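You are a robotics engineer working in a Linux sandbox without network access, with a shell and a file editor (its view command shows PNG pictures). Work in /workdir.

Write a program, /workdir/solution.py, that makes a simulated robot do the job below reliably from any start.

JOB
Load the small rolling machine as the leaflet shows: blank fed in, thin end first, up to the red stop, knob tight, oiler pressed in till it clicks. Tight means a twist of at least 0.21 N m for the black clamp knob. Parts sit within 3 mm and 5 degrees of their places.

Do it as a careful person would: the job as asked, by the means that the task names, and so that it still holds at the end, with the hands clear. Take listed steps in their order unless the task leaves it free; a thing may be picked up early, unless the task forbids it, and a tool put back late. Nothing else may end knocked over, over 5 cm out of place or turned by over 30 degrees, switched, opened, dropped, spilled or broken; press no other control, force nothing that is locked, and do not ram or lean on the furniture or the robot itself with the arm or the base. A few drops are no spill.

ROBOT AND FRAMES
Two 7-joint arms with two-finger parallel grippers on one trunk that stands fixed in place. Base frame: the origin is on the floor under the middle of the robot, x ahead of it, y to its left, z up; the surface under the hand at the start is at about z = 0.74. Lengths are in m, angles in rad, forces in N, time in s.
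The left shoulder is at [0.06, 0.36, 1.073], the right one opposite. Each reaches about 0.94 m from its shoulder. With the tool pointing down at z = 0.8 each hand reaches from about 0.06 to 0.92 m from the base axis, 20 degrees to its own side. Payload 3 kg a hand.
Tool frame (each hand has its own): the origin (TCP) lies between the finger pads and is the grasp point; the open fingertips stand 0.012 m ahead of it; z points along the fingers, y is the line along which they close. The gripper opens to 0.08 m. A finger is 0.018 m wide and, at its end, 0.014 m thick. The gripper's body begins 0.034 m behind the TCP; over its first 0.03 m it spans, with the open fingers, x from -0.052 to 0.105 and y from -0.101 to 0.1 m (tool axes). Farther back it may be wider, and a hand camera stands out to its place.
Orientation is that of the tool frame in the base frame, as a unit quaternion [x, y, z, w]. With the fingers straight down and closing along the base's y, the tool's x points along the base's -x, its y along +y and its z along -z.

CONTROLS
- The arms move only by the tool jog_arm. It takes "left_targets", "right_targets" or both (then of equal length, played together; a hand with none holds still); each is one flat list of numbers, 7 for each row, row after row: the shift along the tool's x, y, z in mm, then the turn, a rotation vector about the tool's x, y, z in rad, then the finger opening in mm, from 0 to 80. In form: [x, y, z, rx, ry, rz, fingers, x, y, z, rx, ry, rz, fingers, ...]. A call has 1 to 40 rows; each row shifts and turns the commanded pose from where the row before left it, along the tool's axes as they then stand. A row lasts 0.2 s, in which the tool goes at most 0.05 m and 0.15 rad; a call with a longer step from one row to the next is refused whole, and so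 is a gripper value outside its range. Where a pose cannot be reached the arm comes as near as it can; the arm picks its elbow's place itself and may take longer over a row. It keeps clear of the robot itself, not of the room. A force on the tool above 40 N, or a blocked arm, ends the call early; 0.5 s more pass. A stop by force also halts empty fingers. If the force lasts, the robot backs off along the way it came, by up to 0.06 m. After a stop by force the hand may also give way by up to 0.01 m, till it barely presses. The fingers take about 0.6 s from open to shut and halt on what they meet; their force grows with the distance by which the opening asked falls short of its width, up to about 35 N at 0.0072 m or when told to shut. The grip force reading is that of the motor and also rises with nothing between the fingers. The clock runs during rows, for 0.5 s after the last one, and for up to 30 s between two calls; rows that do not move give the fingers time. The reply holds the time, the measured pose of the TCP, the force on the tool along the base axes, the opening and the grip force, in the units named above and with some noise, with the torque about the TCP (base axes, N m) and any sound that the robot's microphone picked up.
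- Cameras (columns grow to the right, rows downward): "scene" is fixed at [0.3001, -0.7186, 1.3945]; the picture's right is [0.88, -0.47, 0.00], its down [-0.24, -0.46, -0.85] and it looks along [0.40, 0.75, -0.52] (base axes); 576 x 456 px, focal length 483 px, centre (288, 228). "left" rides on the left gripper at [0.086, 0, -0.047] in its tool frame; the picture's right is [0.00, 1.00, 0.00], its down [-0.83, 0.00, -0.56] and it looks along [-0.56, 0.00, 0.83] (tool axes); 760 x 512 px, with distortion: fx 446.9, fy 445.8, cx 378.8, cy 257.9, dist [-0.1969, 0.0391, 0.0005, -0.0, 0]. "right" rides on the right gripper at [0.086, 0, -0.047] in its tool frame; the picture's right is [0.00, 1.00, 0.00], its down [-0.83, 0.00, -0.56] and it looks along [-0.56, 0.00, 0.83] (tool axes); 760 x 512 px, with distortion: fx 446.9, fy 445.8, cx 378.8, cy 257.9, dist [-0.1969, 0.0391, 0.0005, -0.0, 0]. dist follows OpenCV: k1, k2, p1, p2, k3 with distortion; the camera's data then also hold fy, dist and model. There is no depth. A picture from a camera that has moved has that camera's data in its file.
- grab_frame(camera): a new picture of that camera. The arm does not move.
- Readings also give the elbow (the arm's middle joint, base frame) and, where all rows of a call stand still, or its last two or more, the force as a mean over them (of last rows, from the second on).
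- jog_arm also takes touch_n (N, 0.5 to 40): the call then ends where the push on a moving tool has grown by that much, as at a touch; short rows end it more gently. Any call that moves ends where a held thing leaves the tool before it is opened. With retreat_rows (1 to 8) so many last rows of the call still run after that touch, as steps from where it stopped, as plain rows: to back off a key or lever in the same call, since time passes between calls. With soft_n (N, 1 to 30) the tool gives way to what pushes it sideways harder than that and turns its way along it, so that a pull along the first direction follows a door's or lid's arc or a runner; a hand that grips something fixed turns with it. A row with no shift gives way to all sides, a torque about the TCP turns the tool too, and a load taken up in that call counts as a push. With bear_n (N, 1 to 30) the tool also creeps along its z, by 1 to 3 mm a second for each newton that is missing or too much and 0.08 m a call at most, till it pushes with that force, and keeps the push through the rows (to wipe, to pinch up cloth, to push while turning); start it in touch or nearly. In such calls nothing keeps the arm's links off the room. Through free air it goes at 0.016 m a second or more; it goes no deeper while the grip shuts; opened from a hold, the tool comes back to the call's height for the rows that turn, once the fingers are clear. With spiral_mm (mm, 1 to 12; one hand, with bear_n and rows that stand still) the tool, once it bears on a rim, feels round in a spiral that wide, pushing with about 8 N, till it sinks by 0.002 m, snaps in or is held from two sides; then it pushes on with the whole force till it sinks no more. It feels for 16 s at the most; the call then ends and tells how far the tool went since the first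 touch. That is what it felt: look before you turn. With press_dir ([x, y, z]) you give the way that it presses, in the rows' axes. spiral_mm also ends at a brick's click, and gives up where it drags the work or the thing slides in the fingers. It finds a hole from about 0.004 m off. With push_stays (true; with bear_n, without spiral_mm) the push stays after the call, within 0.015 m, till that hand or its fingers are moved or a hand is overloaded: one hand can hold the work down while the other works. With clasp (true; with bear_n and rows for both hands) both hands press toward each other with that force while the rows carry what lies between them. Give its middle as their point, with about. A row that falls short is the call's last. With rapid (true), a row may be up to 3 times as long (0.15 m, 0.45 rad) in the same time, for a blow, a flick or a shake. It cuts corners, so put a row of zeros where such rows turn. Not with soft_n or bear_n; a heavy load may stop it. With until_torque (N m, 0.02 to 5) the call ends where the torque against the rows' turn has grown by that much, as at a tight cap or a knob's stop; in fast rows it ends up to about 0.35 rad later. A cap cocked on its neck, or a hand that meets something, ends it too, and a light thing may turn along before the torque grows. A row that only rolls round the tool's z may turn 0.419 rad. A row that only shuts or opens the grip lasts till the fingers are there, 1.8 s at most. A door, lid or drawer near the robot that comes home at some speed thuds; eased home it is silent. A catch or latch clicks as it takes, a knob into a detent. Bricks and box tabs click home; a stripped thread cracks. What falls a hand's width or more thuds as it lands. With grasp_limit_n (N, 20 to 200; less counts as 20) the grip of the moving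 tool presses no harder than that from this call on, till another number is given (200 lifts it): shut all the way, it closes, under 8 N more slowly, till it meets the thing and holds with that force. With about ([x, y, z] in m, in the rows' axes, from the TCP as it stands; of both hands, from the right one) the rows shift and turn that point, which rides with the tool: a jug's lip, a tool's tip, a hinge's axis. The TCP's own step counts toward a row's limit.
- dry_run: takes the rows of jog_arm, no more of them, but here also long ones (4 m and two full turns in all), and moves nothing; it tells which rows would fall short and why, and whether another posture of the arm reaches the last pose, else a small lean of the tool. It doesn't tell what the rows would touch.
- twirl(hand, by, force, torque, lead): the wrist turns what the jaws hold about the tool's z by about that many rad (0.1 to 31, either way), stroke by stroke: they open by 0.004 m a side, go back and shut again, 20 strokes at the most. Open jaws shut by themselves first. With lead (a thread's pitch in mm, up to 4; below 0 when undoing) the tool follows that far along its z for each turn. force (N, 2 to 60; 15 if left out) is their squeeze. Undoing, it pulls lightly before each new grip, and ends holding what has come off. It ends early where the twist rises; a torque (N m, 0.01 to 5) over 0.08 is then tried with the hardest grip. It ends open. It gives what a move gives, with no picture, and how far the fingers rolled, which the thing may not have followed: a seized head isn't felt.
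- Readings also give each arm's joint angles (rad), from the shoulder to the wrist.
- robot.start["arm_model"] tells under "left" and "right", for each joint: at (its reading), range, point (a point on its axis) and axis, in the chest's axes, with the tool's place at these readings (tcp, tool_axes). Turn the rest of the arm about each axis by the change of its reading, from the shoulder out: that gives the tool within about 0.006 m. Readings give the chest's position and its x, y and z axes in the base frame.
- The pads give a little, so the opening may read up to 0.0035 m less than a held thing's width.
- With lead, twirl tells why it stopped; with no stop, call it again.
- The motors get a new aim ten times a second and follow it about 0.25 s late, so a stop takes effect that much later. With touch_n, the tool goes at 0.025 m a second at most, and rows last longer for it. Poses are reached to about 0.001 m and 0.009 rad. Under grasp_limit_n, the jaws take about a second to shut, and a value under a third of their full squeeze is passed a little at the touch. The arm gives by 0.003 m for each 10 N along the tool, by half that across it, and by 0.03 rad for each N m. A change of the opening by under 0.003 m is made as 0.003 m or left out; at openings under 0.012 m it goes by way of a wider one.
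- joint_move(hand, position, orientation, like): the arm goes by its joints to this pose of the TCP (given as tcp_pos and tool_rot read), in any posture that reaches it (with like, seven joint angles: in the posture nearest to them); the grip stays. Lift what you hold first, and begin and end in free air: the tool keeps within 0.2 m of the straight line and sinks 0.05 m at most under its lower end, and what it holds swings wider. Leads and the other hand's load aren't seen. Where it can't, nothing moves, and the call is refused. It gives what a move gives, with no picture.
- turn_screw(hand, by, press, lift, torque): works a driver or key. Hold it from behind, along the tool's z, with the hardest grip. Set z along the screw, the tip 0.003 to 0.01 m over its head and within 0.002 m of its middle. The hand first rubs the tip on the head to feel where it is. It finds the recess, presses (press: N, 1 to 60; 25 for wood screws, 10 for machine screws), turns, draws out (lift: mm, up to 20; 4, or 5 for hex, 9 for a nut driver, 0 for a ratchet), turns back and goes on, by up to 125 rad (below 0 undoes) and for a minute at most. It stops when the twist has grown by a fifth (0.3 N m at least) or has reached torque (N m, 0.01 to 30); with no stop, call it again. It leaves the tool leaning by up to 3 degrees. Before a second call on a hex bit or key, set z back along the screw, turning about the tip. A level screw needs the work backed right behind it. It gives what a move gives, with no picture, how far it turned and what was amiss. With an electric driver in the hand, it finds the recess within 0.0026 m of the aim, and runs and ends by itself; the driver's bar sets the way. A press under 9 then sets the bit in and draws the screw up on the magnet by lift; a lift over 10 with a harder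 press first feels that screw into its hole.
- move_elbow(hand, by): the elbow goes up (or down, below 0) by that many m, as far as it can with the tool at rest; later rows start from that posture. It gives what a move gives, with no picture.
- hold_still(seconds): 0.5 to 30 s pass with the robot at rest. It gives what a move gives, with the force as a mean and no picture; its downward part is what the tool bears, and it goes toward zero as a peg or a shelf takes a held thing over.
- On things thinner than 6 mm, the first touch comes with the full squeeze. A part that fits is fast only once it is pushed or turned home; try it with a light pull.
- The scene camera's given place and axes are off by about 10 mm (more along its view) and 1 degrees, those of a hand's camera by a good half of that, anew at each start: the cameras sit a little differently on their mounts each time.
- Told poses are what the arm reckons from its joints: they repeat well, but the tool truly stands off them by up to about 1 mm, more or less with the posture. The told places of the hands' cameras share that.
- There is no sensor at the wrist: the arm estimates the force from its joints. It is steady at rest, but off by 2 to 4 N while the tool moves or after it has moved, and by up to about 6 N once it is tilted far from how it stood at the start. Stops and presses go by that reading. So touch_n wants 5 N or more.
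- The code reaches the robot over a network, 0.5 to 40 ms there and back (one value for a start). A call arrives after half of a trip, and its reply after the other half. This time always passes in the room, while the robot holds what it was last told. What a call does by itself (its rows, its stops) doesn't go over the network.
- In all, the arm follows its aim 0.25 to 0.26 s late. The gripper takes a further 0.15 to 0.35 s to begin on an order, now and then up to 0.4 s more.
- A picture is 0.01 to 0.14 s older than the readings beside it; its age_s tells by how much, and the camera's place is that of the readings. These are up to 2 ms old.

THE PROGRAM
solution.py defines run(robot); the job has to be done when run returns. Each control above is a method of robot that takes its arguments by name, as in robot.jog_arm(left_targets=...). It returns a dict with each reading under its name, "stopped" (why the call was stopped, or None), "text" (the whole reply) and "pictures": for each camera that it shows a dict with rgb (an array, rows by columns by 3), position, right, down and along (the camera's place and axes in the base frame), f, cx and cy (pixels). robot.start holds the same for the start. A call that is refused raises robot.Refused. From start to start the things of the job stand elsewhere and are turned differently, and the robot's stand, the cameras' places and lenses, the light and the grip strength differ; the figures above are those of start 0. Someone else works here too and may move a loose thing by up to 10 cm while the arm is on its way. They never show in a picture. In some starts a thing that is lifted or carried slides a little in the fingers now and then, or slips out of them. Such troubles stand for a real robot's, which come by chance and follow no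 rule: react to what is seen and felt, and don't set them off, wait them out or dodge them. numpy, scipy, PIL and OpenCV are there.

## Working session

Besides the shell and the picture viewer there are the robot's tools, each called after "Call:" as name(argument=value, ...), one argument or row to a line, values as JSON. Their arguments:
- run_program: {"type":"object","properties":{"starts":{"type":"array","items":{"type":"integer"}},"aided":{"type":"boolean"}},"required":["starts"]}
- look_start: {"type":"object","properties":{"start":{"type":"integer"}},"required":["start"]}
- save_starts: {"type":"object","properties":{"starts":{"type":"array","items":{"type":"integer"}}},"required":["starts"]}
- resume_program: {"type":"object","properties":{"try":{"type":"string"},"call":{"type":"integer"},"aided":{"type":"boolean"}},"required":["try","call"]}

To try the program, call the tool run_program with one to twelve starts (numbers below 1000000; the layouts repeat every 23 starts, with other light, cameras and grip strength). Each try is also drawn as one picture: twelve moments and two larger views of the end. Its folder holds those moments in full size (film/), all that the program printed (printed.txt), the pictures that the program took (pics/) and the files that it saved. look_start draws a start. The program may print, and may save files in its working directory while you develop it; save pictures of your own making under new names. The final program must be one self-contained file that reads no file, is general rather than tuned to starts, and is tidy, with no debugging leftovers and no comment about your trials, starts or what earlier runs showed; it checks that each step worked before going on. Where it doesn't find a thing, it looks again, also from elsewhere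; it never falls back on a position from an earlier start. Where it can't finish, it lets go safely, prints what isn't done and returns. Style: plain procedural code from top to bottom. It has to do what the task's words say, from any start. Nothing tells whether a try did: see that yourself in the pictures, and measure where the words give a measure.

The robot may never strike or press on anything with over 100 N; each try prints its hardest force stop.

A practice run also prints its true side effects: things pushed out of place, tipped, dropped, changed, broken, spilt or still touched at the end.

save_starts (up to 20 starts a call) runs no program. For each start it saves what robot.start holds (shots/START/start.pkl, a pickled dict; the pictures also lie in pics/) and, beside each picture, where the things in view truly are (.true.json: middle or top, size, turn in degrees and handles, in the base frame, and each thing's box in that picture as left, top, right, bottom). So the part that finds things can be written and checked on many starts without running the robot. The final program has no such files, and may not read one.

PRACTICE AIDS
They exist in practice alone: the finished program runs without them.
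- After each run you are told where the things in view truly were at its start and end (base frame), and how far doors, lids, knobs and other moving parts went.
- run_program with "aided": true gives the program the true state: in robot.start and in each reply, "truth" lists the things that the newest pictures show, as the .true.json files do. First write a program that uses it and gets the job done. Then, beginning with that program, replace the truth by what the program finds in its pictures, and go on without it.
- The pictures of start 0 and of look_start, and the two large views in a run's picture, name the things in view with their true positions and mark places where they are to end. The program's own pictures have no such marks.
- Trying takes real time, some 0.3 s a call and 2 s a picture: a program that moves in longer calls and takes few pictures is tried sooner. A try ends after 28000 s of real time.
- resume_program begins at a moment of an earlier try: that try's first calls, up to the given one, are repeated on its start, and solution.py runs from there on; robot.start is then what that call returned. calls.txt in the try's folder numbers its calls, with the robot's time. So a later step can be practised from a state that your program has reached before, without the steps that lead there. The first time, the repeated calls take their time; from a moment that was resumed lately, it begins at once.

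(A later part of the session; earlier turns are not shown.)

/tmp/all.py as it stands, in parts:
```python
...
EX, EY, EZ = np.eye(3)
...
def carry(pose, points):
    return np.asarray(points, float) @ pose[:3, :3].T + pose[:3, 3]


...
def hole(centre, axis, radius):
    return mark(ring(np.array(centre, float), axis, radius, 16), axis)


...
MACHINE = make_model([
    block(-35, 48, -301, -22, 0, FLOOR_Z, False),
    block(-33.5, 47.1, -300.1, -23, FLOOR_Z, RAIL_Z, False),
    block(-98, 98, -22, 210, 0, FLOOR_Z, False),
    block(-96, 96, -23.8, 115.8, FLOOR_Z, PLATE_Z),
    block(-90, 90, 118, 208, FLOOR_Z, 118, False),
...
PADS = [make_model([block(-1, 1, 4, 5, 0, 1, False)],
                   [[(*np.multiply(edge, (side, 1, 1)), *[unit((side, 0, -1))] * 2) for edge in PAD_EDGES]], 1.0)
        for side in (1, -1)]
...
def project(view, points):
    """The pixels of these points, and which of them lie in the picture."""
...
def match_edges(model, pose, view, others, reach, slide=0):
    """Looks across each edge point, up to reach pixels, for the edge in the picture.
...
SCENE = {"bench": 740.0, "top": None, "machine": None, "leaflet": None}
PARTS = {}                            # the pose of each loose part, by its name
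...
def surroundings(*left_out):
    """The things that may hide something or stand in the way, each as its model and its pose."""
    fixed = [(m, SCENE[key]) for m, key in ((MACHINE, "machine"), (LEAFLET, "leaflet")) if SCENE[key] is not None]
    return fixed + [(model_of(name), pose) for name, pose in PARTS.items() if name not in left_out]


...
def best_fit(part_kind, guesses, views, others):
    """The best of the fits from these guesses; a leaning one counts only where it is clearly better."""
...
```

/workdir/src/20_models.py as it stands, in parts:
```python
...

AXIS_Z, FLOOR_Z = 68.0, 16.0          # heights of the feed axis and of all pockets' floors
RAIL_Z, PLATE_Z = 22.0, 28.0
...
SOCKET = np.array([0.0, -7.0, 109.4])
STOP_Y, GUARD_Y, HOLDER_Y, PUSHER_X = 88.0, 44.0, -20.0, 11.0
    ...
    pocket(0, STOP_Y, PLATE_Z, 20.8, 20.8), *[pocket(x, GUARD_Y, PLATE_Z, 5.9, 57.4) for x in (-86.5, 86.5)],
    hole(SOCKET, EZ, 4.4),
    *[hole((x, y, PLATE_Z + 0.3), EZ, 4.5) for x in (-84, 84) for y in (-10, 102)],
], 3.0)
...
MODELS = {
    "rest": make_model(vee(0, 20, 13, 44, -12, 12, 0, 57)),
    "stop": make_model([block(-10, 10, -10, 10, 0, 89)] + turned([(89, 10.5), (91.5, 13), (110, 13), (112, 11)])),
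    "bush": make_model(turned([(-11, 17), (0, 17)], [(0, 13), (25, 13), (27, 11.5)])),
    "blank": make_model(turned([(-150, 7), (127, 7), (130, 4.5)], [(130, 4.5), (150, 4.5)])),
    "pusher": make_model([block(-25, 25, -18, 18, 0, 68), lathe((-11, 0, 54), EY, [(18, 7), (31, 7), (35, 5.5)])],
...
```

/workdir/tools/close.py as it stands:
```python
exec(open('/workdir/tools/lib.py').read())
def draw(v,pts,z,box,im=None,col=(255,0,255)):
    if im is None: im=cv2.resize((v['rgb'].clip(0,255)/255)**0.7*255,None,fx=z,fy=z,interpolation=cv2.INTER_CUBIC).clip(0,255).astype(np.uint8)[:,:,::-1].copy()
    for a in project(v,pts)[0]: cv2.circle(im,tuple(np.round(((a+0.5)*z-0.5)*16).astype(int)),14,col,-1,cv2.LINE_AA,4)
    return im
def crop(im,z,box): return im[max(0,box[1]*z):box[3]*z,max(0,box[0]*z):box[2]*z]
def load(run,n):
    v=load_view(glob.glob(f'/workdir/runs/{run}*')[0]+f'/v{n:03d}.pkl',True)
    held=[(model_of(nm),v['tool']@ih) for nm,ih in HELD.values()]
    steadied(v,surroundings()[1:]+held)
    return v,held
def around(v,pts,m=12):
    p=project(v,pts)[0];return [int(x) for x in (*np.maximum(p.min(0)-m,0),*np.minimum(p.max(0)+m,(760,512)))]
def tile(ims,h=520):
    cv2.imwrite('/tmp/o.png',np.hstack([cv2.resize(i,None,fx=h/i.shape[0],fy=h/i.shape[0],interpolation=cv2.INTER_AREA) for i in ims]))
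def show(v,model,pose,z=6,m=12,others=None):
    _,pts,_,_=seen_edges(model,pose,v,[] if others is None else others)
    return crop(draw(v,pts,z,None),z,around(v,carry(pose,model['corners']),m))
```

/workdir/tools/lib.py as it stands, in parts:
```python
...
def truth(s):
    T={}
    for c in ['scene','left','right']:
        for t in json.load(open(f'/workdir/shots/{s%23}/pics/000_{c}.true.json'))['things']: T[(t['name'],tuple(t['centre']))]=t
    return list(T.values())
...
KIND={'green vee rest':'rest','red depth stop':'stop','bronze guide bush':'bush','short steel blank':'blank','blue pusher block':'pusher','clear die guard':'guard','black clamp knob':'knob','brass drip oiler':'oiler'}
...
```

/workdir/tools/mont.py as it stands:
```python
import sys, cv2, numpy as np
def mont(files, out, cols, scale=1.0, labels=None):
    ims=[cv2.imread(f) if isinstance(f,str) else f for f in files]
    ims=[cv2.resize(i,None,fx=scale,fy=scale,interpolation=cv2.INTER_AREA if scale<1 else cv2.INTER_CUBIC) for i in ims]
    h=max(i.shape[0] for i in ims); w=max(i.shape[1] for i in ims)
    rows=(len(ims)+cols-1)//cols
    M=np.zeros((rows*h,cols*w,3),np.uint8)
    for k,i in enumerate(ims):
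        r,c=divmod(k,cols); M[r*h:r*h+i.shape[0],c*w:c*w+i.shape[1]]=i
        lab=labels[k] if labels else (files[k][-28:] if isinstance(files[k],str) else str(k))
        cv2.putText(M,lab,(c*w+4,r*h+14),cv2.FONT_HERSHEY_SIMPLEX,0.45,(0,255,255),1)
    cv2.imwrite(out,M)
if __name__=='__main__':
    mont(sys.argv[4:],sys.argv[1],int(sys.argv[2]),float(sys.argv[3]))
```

View /tmp/o.png

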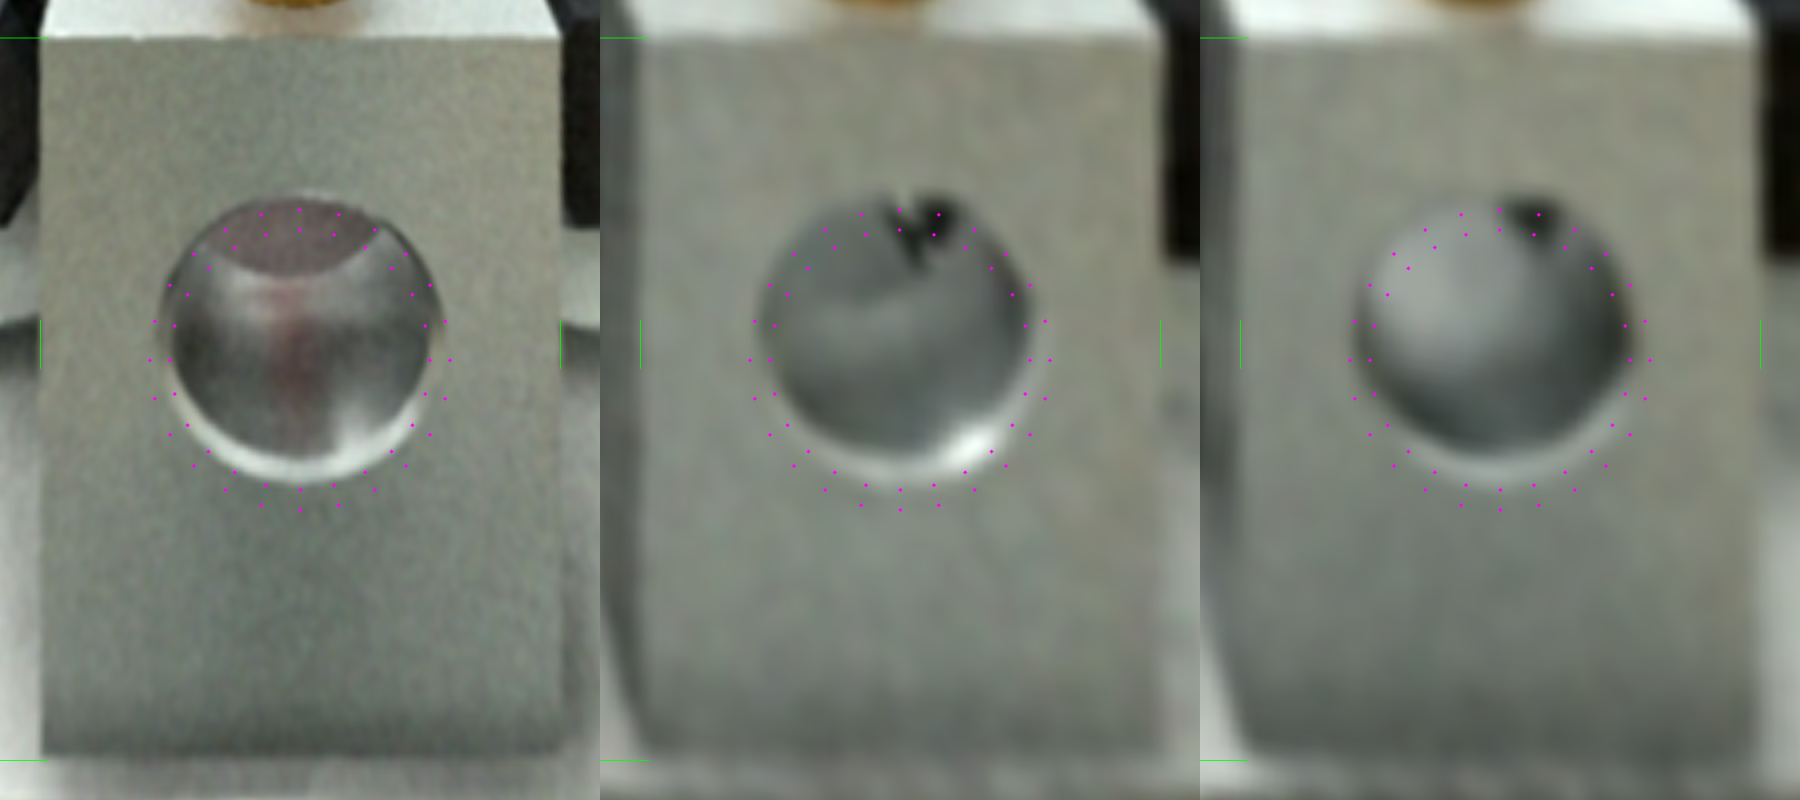

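```bash
cd /workdir && python3 - <<'E'
import re
p='src/20_models.py';s=open(p).read()
s=s.replace("AXIS_Z, FLOOR_Z = 68.0, 16.0","AXIS_Z, FLOOR_Z = 70.0, 16.0")
s=s.replace("    hole(SOCKET, EZ, 4.4),\n","    hole(SOCKET, EZ, 4.4), hole((0, HOLDER_Y, AXIS_Z), -EY, 14.5),\n")
s=s.replace('''[(0, 13), (25, 13), (27, 11.5)])),''','''[(0, 13), (25, 13), (27, 11.5)]), [hole((0, 0, -11), -EZ, 11.5)]),''')
open(p,'w').write(s)
p='tools/close.py';s=open(p).read()
s=s.replace("astype(int)),14,col","astype(int)),26,col")
open(p,'w').write(s)
E
cat > /tmp/a.py <<'E'
exec(open('/workdir/tools/close.py').read())
ims=[]
for n in (23,24):
    v,held=load('013',n)
    m,p=held[0]
    ims.append(show(v,m,p,z=4))
v,held=load('013',22)
ims.append(show(v,MODELS['stop'],best_fit('stop',[PARTS['stop']],[v],surroundings('stop'))['pose'],z=5))
v,held=load('013',27)
ims.append(show(v,MODELS['bush'],best_fit('bush',[PARTS['bush']],[v],surroundings('bush'))['pose'],z=5))
tile(ims,700)
E
python3 /tmp/a.py; ls runs/013*/ | head -80 | tr '\n' ' '
```

```text
calls.txt film film.png log.txt pics printed.txt s022.pkl s043.pkl s063.pkl s088.pkl s193.pkl s195.pkl s197.pkl s199.pkl s201.pkl solution.py t002.pkl t003.pkl t004.pkl t005.pkl t006.pkl t007.pkl t008.pkl t009.pkl t010.pkl t011.pkl t012.pkl t013.pkl t014.pkl t015.pkl t016.pkl t017.pkl t018.pkl t019.pkl t020.pkl t021.pkl t022.pkl t023.pkl t024.pkl t025.pkl t026.pkl t027.pkl t028.pkl t029.pkl t030.pkl t031.pkl t032.pkl t033.pkl t034.pkl v000.pkl v001.pkl v002.pkl v003.pkl v004.pkl v005.pkl v006.pkl v007.pkl v008.pkl v009.pkl v010.pkl v011.pkl v012.pkl v013.pkl v014.pkl v015.pkl v016.pkl v017.pkl v018.pkl v019.pkl v020.pkl v021.pkl v022.pkl v023.pkl v024.pkl v025.pkl v026.pkl v027.pkl v028.pkl v029.pkl v030.pkl 
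```

View /tmp/o.png

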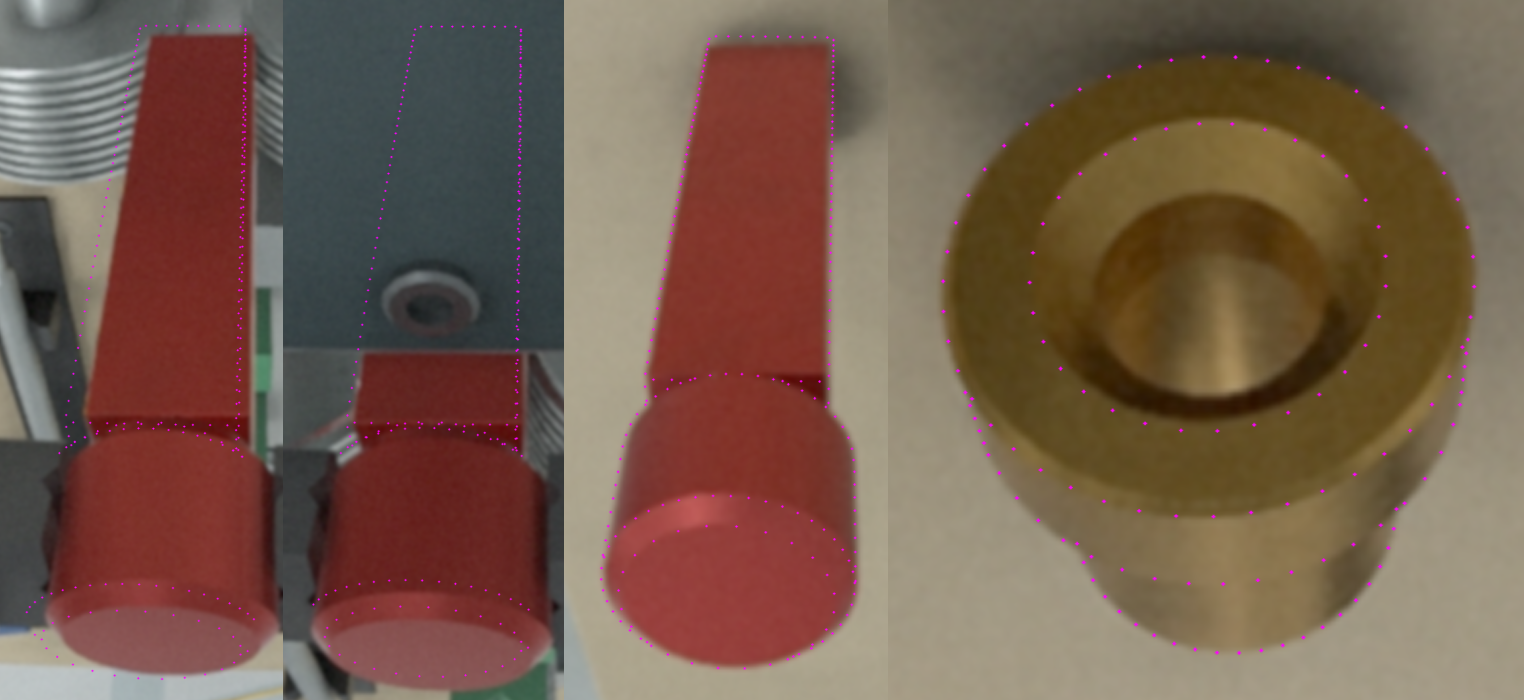

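```bash
cd /workdir && tools/lg 013 "" 200 | head -70; cat > /tmp/a.py <<'E'
exec(open('/workdir/tools/close.py').read())
ims=[]
for n in (12,14,23,28):
    v,held=load('013',n);v['off']=np.eye(4)
    pts=np.vstack([carry(p,pad['at']) for pad,(_,p) in zip(PADS,v['fingers'])])
    ims.append(crop(draw(v,pts,3,None),3,around(v,pts,30)))
W=max(i.shape[1] for i in ims)
cv2.imwrite('/tmp/o.png',np.vstack([np.pad(i,((0,4),((W-i.shape[1])//2,W-i.shape[1]-(W-i.shape[1])//2),(0,0))) for i in ims]))
E
python3 /tmp/a.py
```

```text
 39.5 #22 [784.25 0.49 739.8 -0.01 0.02 0.17] [array([8.99, 6.74, -11.74, -0.54, 0.26, -0.59]), array([7.56, -0.84, -6.48, -0.24, -0.39, -0.57])]
 39.5 #22 find pusher 0.80 378 [619.24 -398.24 740.48 0. 0.05 110.86]
 39.5 #22 find stop 0.59 222 [570.26 180.87 740.69 0.01 0.02 85.7]
 39.5 #22 find front rest 0.74 424 [572.12 -9. 740.63 0.04 0. 101.32]
 39.5 #22 find rear rest 0.73 194 [532.92 129.39 740.85 0.03 0.02 15.37]
 39.5 #22 find guard 0.49 444 [775.38 -489.17 739.66 0.01 0.01 38.99]
 39.5 #22 find blank 0.80 1473 [684.93 -220.24 765.6 0.19 -127.2 -127.19]
 39.5 #22 find bush 0.61 377 [603.51 -145.38 757.04 56.98 -99.07 -84.63]
 39.5 #22 find oiler 0.48 241 [582.76 -292.55 753.11 89.31 -13.19 -13.19]
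 39.5 #22 find knob 0.63 205 [573.81 -246.2 741.21 -0.01 -0.01 10.19]
 39.5 #22 ===== front rest call 22
 39.5 #22 plan front rest right direct 2.9 detour inf
 77.7 #25 again front rest 0.71 [573.17 -8.87 740.41 0.02 -0.01 101.45] [1.07 0.13]
 77.7 #25 review bush 0.68 [1.1 0.1]
 79.1 #27 again front rest 0.58 [573.16 -8.67 740.18 0.01 -0.01 101.51] [0.31 0.06]
 83.1 #31 down None [0.43 -0.17 0.72 -0.12 -0.05 0.11] [0.1 0. -0.1]
 84.9 #32 grip 39.699999999999996 40 38.8 [-0.3 -0.7 0.]
 90.7 #35 in hand front rest 0.53 0.67 [0.62 -0.59 -0.75 0.03 -0.01 0.02] [1.3 -0.46 -1.39 0.07 -1.44 -0.04]
 90.7 #35 machine [0.86 -1.08 0.9] [-0. -0. -0.04]
 90.7 #35 off [113.63 1.73]
 93.1 #37 in hand front rest 0.66 0.67 [0.32 -0.19 0.22 0. 0.01 0.02] [0.16 -0.19 0.28 0.01 0.39 0.03]
 93.1 #37 machine [0.94 -1.21 0.76] [0.01 0.02 -0.05]
 93.1 #37 off [0.71 0.52]
 95.7 #39 peck [0. 0. 0.] False in 4.5 [-0.09 0.86 1.52 0.3 0.04 0.06] [-0.7 1. -1.1]
 96.8 #40 home False short 0.9 [-1.8 0.9 4.5] None
 96.8 #41 in hand front rest 0.59 0.63 [-0.17 0.23 0.13 -0.03 0.01 0.03] [-0.34 0.21 0.59 -0.05 1.34 0.05]
 96.8 #41 machine [0.81 -1.17 1.03] [0.02 0.01 -0.07]
 96.8 #41 left at [-0.02 -1.01 0.81 -0.37 0.01 0.02] [-1.8 0.9 4.5]
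 100.7 #43 ===== finish front rest call 43
 100.7 #43 ===== rear rest call 43
 100.7 #43 plan rear rest right direct 3.6 detour inf
 104.3 #45 again rear rest 0.73 [534.43 129.06 740.58 0.04 0.02 15.05] [1.58 0.32]
 104.3 #45 review stop 0.80 [1.7 0.2]
 105.7 #47 again rear rest 0.61 [534.71 129.29 740.63 0.05 0.02 15.12] [0.37 0.07]
 109.7 #51 down None [-0.57 0.11 -0.38 0.19 -0.07 -0.24] [-1. -0.8 -0.4]
 111.0 #52 grip 39.699999999999996 40 38.5 [-1.1 -0.9 -0.3]
 116.6 #55 in hand rear rest 0.54 0.62 [-0.42 -0.49 -0.31 -0.07 -0.02 0.06] [0.14 -0.46 -0.84 -0.04 -1.12 0.02]
 116.6 #55 machine [0.78 -0.77 0.68] [-0.03 0.03 -0.06]
 116.6 #55 off [113.91 0.32]
 119.0 #57 in hand rear rest 0.56 0.58 [0.01 0.12 0.05 -0.01 -0.01 -0.03] [0.44 0.06 -0.24 -0.07 -0.77 0.04]
 119.0 #57 machine [0.66 -1.16 0.69] [0.01 0.01 -0.05]
 119.0 #57 off [1.05 0.48]
 121.5 #59 peck [0. 0. 0.] False in 4.2 [-0.23 0.45 1.85 -0.07 -0.04 -0.07] [-0.7 1.2 -2.]
 122.6 #60 home False short 0.0 [-1. 3.1 3.3] None
 122.6 #61 in hand rear rest 0.59 0.59 [0.4 -0.27 -0.16 -0.12 0. 0.03] [0.38 -0.26 -0.17 -0.11 0.3 0.04]
 122.6 #61 machine [0.65 -1.29 0.81] [-0.01 -0. -0.04]
 122.6 #61 left at [-0.42 -0.2 0.13 -0.25 -0.23 0.02] [-1. 3.1 3.3]
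 126.4 #63 ===== finish rear rest call 63
 126.4 #63 ===== stop call 63
 126.4 #63 plan stop left direct 2.9 detour inf
 135.4 #66 again stop 0.51 [569.5 180.97 740.16 0.05 0.06 85.2] [0.9 0.5]
 139.9 #70 down None [-0.21 0.2 0.31 -0.05 0.19 0.26] [-0.2 0.8 0.6]
 141.4 #71 grip 25.4 26 39.1 [0.2 0.3 0.7]
 146.2 #74 in hand stop 0.72 0.75 [-1.91 -0.33 1.75 0.17 -0.05 -0.] [-1.69 -0.31 1.57 0.19 -0.48 -0.04]
 146.2 #74 machine [-1.91 0.84 0.28] [-0.16 0.15 0.]
 146.2 #74 off [106.67 0.18]
 148.6 #76 in hand stop 0.47 0.54 [0.16 0.15 0.06 0.01 -0.01 0.03] [0.58 0.21 -0.49 0.04 -1.22 -0.12]
 148.6 #76 machine [-0.61 0.37 -1.31] [-0. 0.11 0.15]
 148.6 #76 off [1.52 0.34]
 151.2 #78 peck [0. 0. 0.] False in -0.2 [-0.15 0.45 12.2 0.28 0.01 0.11] [-1.4 -3.5 6.4]
 153.9 #80 peck [-0.75 0. 0.] True in 0.6 [-0.07 -1.06 11.42 -0.46 0.21 -0.4] [0.8 -3.8 -1.2]
 156.7 #82 peck [0.75 0. 0.] True in -0.4 [0.32 0.79 12.4 0.19 -0.23 0.21] [0.6 -2.8 -0.2]
 158.9 #84 peck [0. -0.75 0.] False in 5.3 [-0.67 -0.82 6.73 -0.47 0.41 0.07] [0.4 -5. -2.1]
 160.5 #85 home False short 0.1 [-1. -3. 1.] None
 160.5 #86 in hand stop 0.30 0.36 [0.42 -0.08 -0.57 -0. -0.01 0.06] [1.21 0.04 -1.24 -0. -0.71 0.04]
 160.5 #86 slid stop 0.36 [2.24 0.06 -1.83 0. -0.4 -0.01]
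 160.5 #86 machine [-0.72 1.68 0.5] [-0.09 0.03 -0.06]
 160.5 #86 left at [-0.44 -1.2 0.6 0.02 0.23 -0.05] [-1. -3. 1.]
 164.5 #88 ===== finish stop call 88
 164.5 #88 ===== bush call 88
```

View /tmp/o.png

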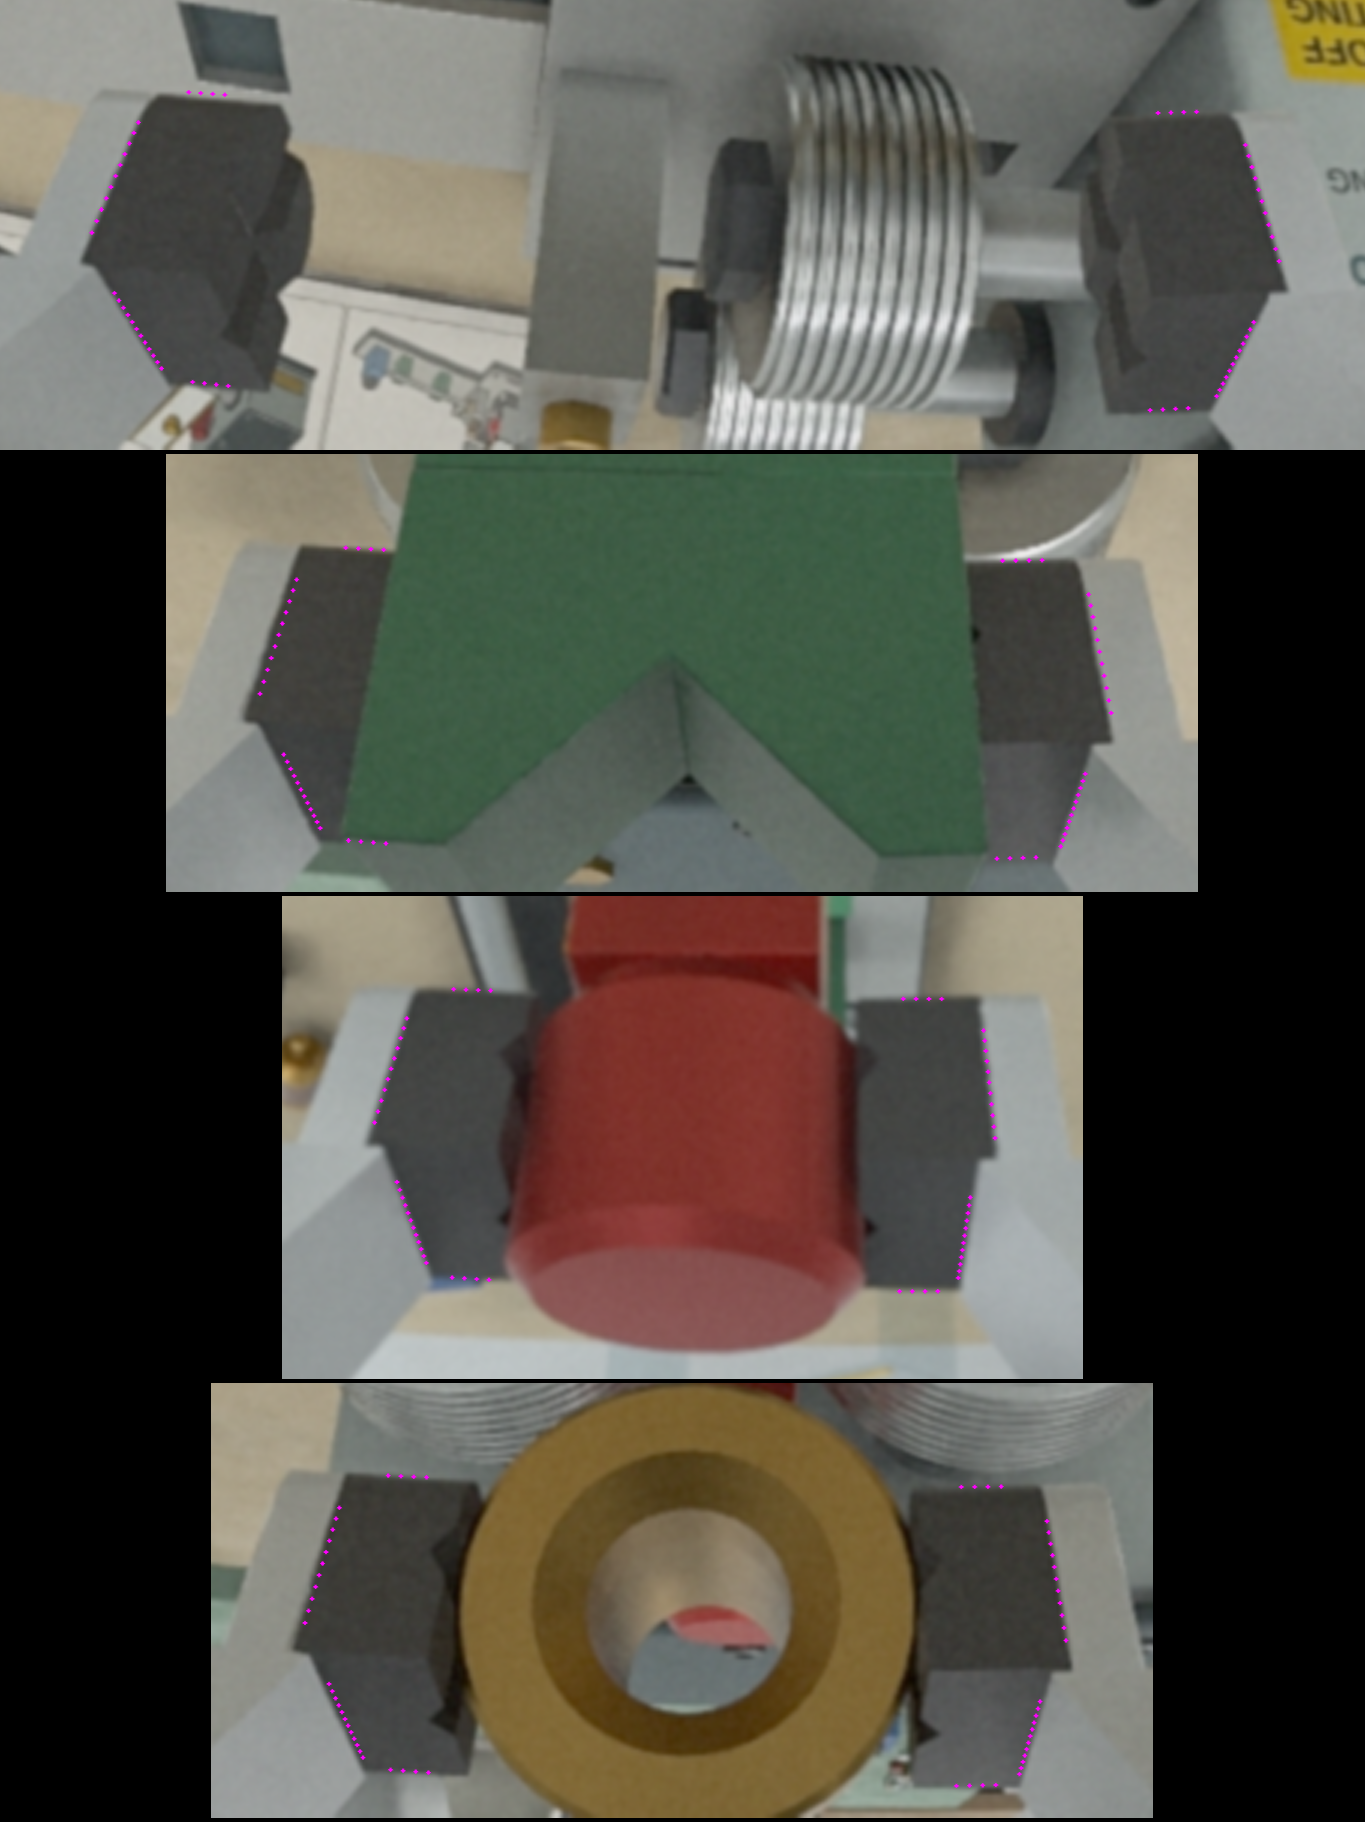

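```bash
cd /workdir && cat tools/bundle.py; python3 - <<'E'
exec(open('/workdir/tools/lib.py').read())
for t in truth(6):
    if t['name'] in KIND: print(t['name'],t['size'],t['centre'],t.get('tilt'))
E
```

```text
exec(open('/workdir/tools/lib.py').read())
def edge_ids(model):
    keys={};ids=[]
    for i in range(len(model['at'])):
        src=int(model['source'][i])
        n=(model['source']==src)
        ways=len(np.unique(np.abs(model['way'][n]).round(2),axis=0))
        if ways>4 or n.sum()==16: k=(src,'round')
        else:
            w=model['way'][i];p=model['at'][i];k=(src,*np.abs(w).round(2),*(p-w*(p@w)).round(1))
        ids.append(keys.setdefault(k,len(keys)))
    return np.array(ids),list(keys)
ids,keys=edge_ids(MACHINE);pids=[edge_ids(p) for p in PADS]
NG=4*len(keys)+3*8
rad=np.zeros((len(ids),3))
for e,k in enumerate(keys):
    if k[1]=='round':
        m=ids==e;c=MACHINE['at'][m].mean(0);d=MACHINE['at'][m]-c
        ax=EY if np.ptp(d[:,1])<0.1 else EZ
        d-=np.outer(d@ax,ax);rad[m]=d/np.linalg.norm(d,axis=1,keepdims=True)
data=[]
for s in sorted(SURV):
    vs=calibrated(s);SCENE['leaflet']=None
    M=SCENE['machine'];others=[(model_of(n),p) for n,p in true_parts(s).items()]
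    M=calibrate(M,vs,others)
    NL=18+6*len(vs)+6
    rows=[];off=[];wt=[]
    for i,v in enumerate(vs):
        bare={**v,'fingers':[],'off':np.eye(4)};h=list(MOUNT).index(v['hand'])
        found=[match_edges(MACHINE,M,v,others,3)]+[match_edges(pad,pose,bare,[],3) for pad,(_,pose) in zip(PADS,v['fingers'])]
        for j,f in enumerate(found):
            n=len(f['offset']);r=np.zeros((n,NG+NL),np.float32);L=r[:,NG:]
            L[:,6+6*h:12+6*h]=-twist_rows(f,camera(v))
            C=camera(v);loc=carry(inv(C),f['points']);sl=f['slope']@C[:3,:3]
            L[:,NL-6+3*h]=(sl[:,:2]*loc[:,:2]).sum(1);L[:,NL-5+3*h]=sl[:,0]*loc[:,2]/447;L[:,NL-4+3*h]=sl[:,1]*loc[:,2]/447
            if j==0:
                L[:,:6]=twist_rows(f,M);L[:,18+6*i:24+6*i]=L[:,6+6*h:12+6*h]
                e=ids[f['index']]
                for a in range(3): r[np.arange(n),4*e+a]=f['slope'][:,a]
                r[np.arange(n),4*e+3]=(f['slope']*rad[f['index']]).sum(1)
            else:
                e=pids[j-1][0][f['index']]+4*(j-1);sl=f['slope']@v['fingers'][j-1][1][:3,:3]
                for a in range(3): r[np.arange(n),4*len(keys)+3*e+a]=sl[:,a]
            rows.append(r);off.append(f['offset']);wt.append(f['weight']*(0.2 if j==0 else 0.05))
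    lens=float(sys.argv[1])
    spread=np.r_[.6,.6,.4,1e-4,1e-4,1e-3,np.tile([10,10,15,.012,.012,.012],2),np.tile([.6,.6,.6,8e-4,8e-4,8e-4],len(vs)),np.tile([.005*lens,2*lens,2*lens],2)]
    T=shift(*MXY[s],740)
    drift=np.concatenate([np.r_[p[:3,3],rotvec(p)] for p in [inv(T)@M]+[MOUNT[h] for h in MOUNT]+[v['off'] for v in vs]]+[np.zeros(6)])
    import scipy.sparse as sp
    data.append((s,sp.csr_matrix(np.vstack(rows)),np.concatenate(off),np.concatenate(wt),spread,drift,[MOUNT[h].copy() for h in MOUNT]))
g=np.zeros(NG);ls=[np.zeros(len(d[4])) for d in data]
for sc in (3,1.5,1,.8,.8,.8):
    H=np.eye(NG)/4.;b=np.zeros(NG);keep=[]
    for (s,A,o,w,spread,drift,_),l in zip(data,ls):
        res=o-A@np.r_[g,l];W=w/(1+(res/sc)**2)**2
        N=(A.T@sp.diags(W)@A).toarray();y=A.T@(W*o)
        N[NG:,NG:]+=np.diag(spread**-2.);y[NG:]-=drift*spread**-2.
        K=np.linalg.inv(N[NG:,NG:]);H+=N[:NG,:NG]-N[:NG,NG:]@K@N[NG:,:NG];b+=y[:NG]-N[:NG,NG:]@K@y[NG:];keep.append((K,N[NG:,:NG],y[NG:]))
    g=np.linalg.solve(H,b);ls=[K@(y-B@g) for K,B,y in keep]
sd=np.sqrt(np.diag(np.linalg.inv(H)))
for (s,A,o,w,spread,drift,mt),l in zip(data,ls):
    res=o-A@np.r_[g,l];vo=(drift+l)[18:-6].reshape(-1,6)
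    print(s,'med res %.3f -> %.3f'%(np.median(np.abs(o[w>0.1])),np.median(np.abs(res[w>0.1]))),'mach',(drift+l)[:3],'dmount',l[6:9],l[12:15],'lens',l[-6:]*(100,1,1,100,1,1),'view',vo[:,:3].std().round(2),(vo[:,3:].std()*1000).round(2))
for e,k in enumerate(keys):
    m=ids==e;c=MACHINE['at'][m].mean(0);x=g[4*e:4*e+4];d=sd[4*e:4*e+4]
    if d.min()<0.5: print(k[0],'round' if k[1]=='round' else 'xyz'[int(np.argmax(k[1:4]))],' '.join('%7.2f(%.1f)'%(a+b_,s_) if s_<1.2 else '%7.1f     '%a for a,b_,s_ in zip([*c,0],x,d)),' was',c.round(1))
print(g[4*len(keys):].reshape(-1,3),sd[4*len(keys):].reshape(-1,3))
green vee rest [0.024, 0.04, 0.057] [0.573, -0.009, 0.769] 0
green vee rest [0.024, 0.04, 0.057] [0.534, 0.13, 0.769] 0
red depth stop [0.026, 0.026, 0.112] [0.571, 0.181, 0.796] 0
bronze guide bush [0.038, 0.034, 0.034] [0.597, -0.141, 0.756] 9
short steel blank [0.3, 0.014, 0.014] [0.685, -0.22, 0.766] 0
blue pusher block [0.053, 0.05, 0.068] [0.611, -0.401, 0.774] 0
clear die guard [0.056, 0.178, 0.126] [0.775, -0.489, 0.803] 0
black clamp knob [0.033, 0.033, 0.024] [0.574, -0.246, 0.752] 0
brass drip oiler [0.024, 0.024, 0.046] [0.576, -0.314, 0.752] 90
```

```bash
cd /workdir && cat > /tmp/a.py <<'E'
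exec(open('/workdir/tools/close.py').read())
ims=[]
for n in (23,24):
    v,held=load('013',n)
    f=match_edges(MACHINE,SCENE['machine'],v,held,3)
    im=draw(v,f['points'][f['weight']<0.3],1,None,col=(0,0,255))
    im=cv2.resize((v['rgb'].clip(0,255)/255)**0.7*255,None,fx=1.3,fy=1.3).astype(np.uint8)[:,:,::-1].copy()
    for p,o,w in zip(project(v,f['points'])[0],f['offset'],f['weight']):
        cv2.circle(im,tuple(np.round(p*1.3).astype(int)),1,(0,0,255) if w<0.3 else (0,255,0) if abs(o)<0.7 else (255,0,255),-1)
    ims.append(im)
cv2.imwrite('/tmp/o.png',np.hstack(ims))
E
python3 /tmp/a.py
```

```text
(no output)
```

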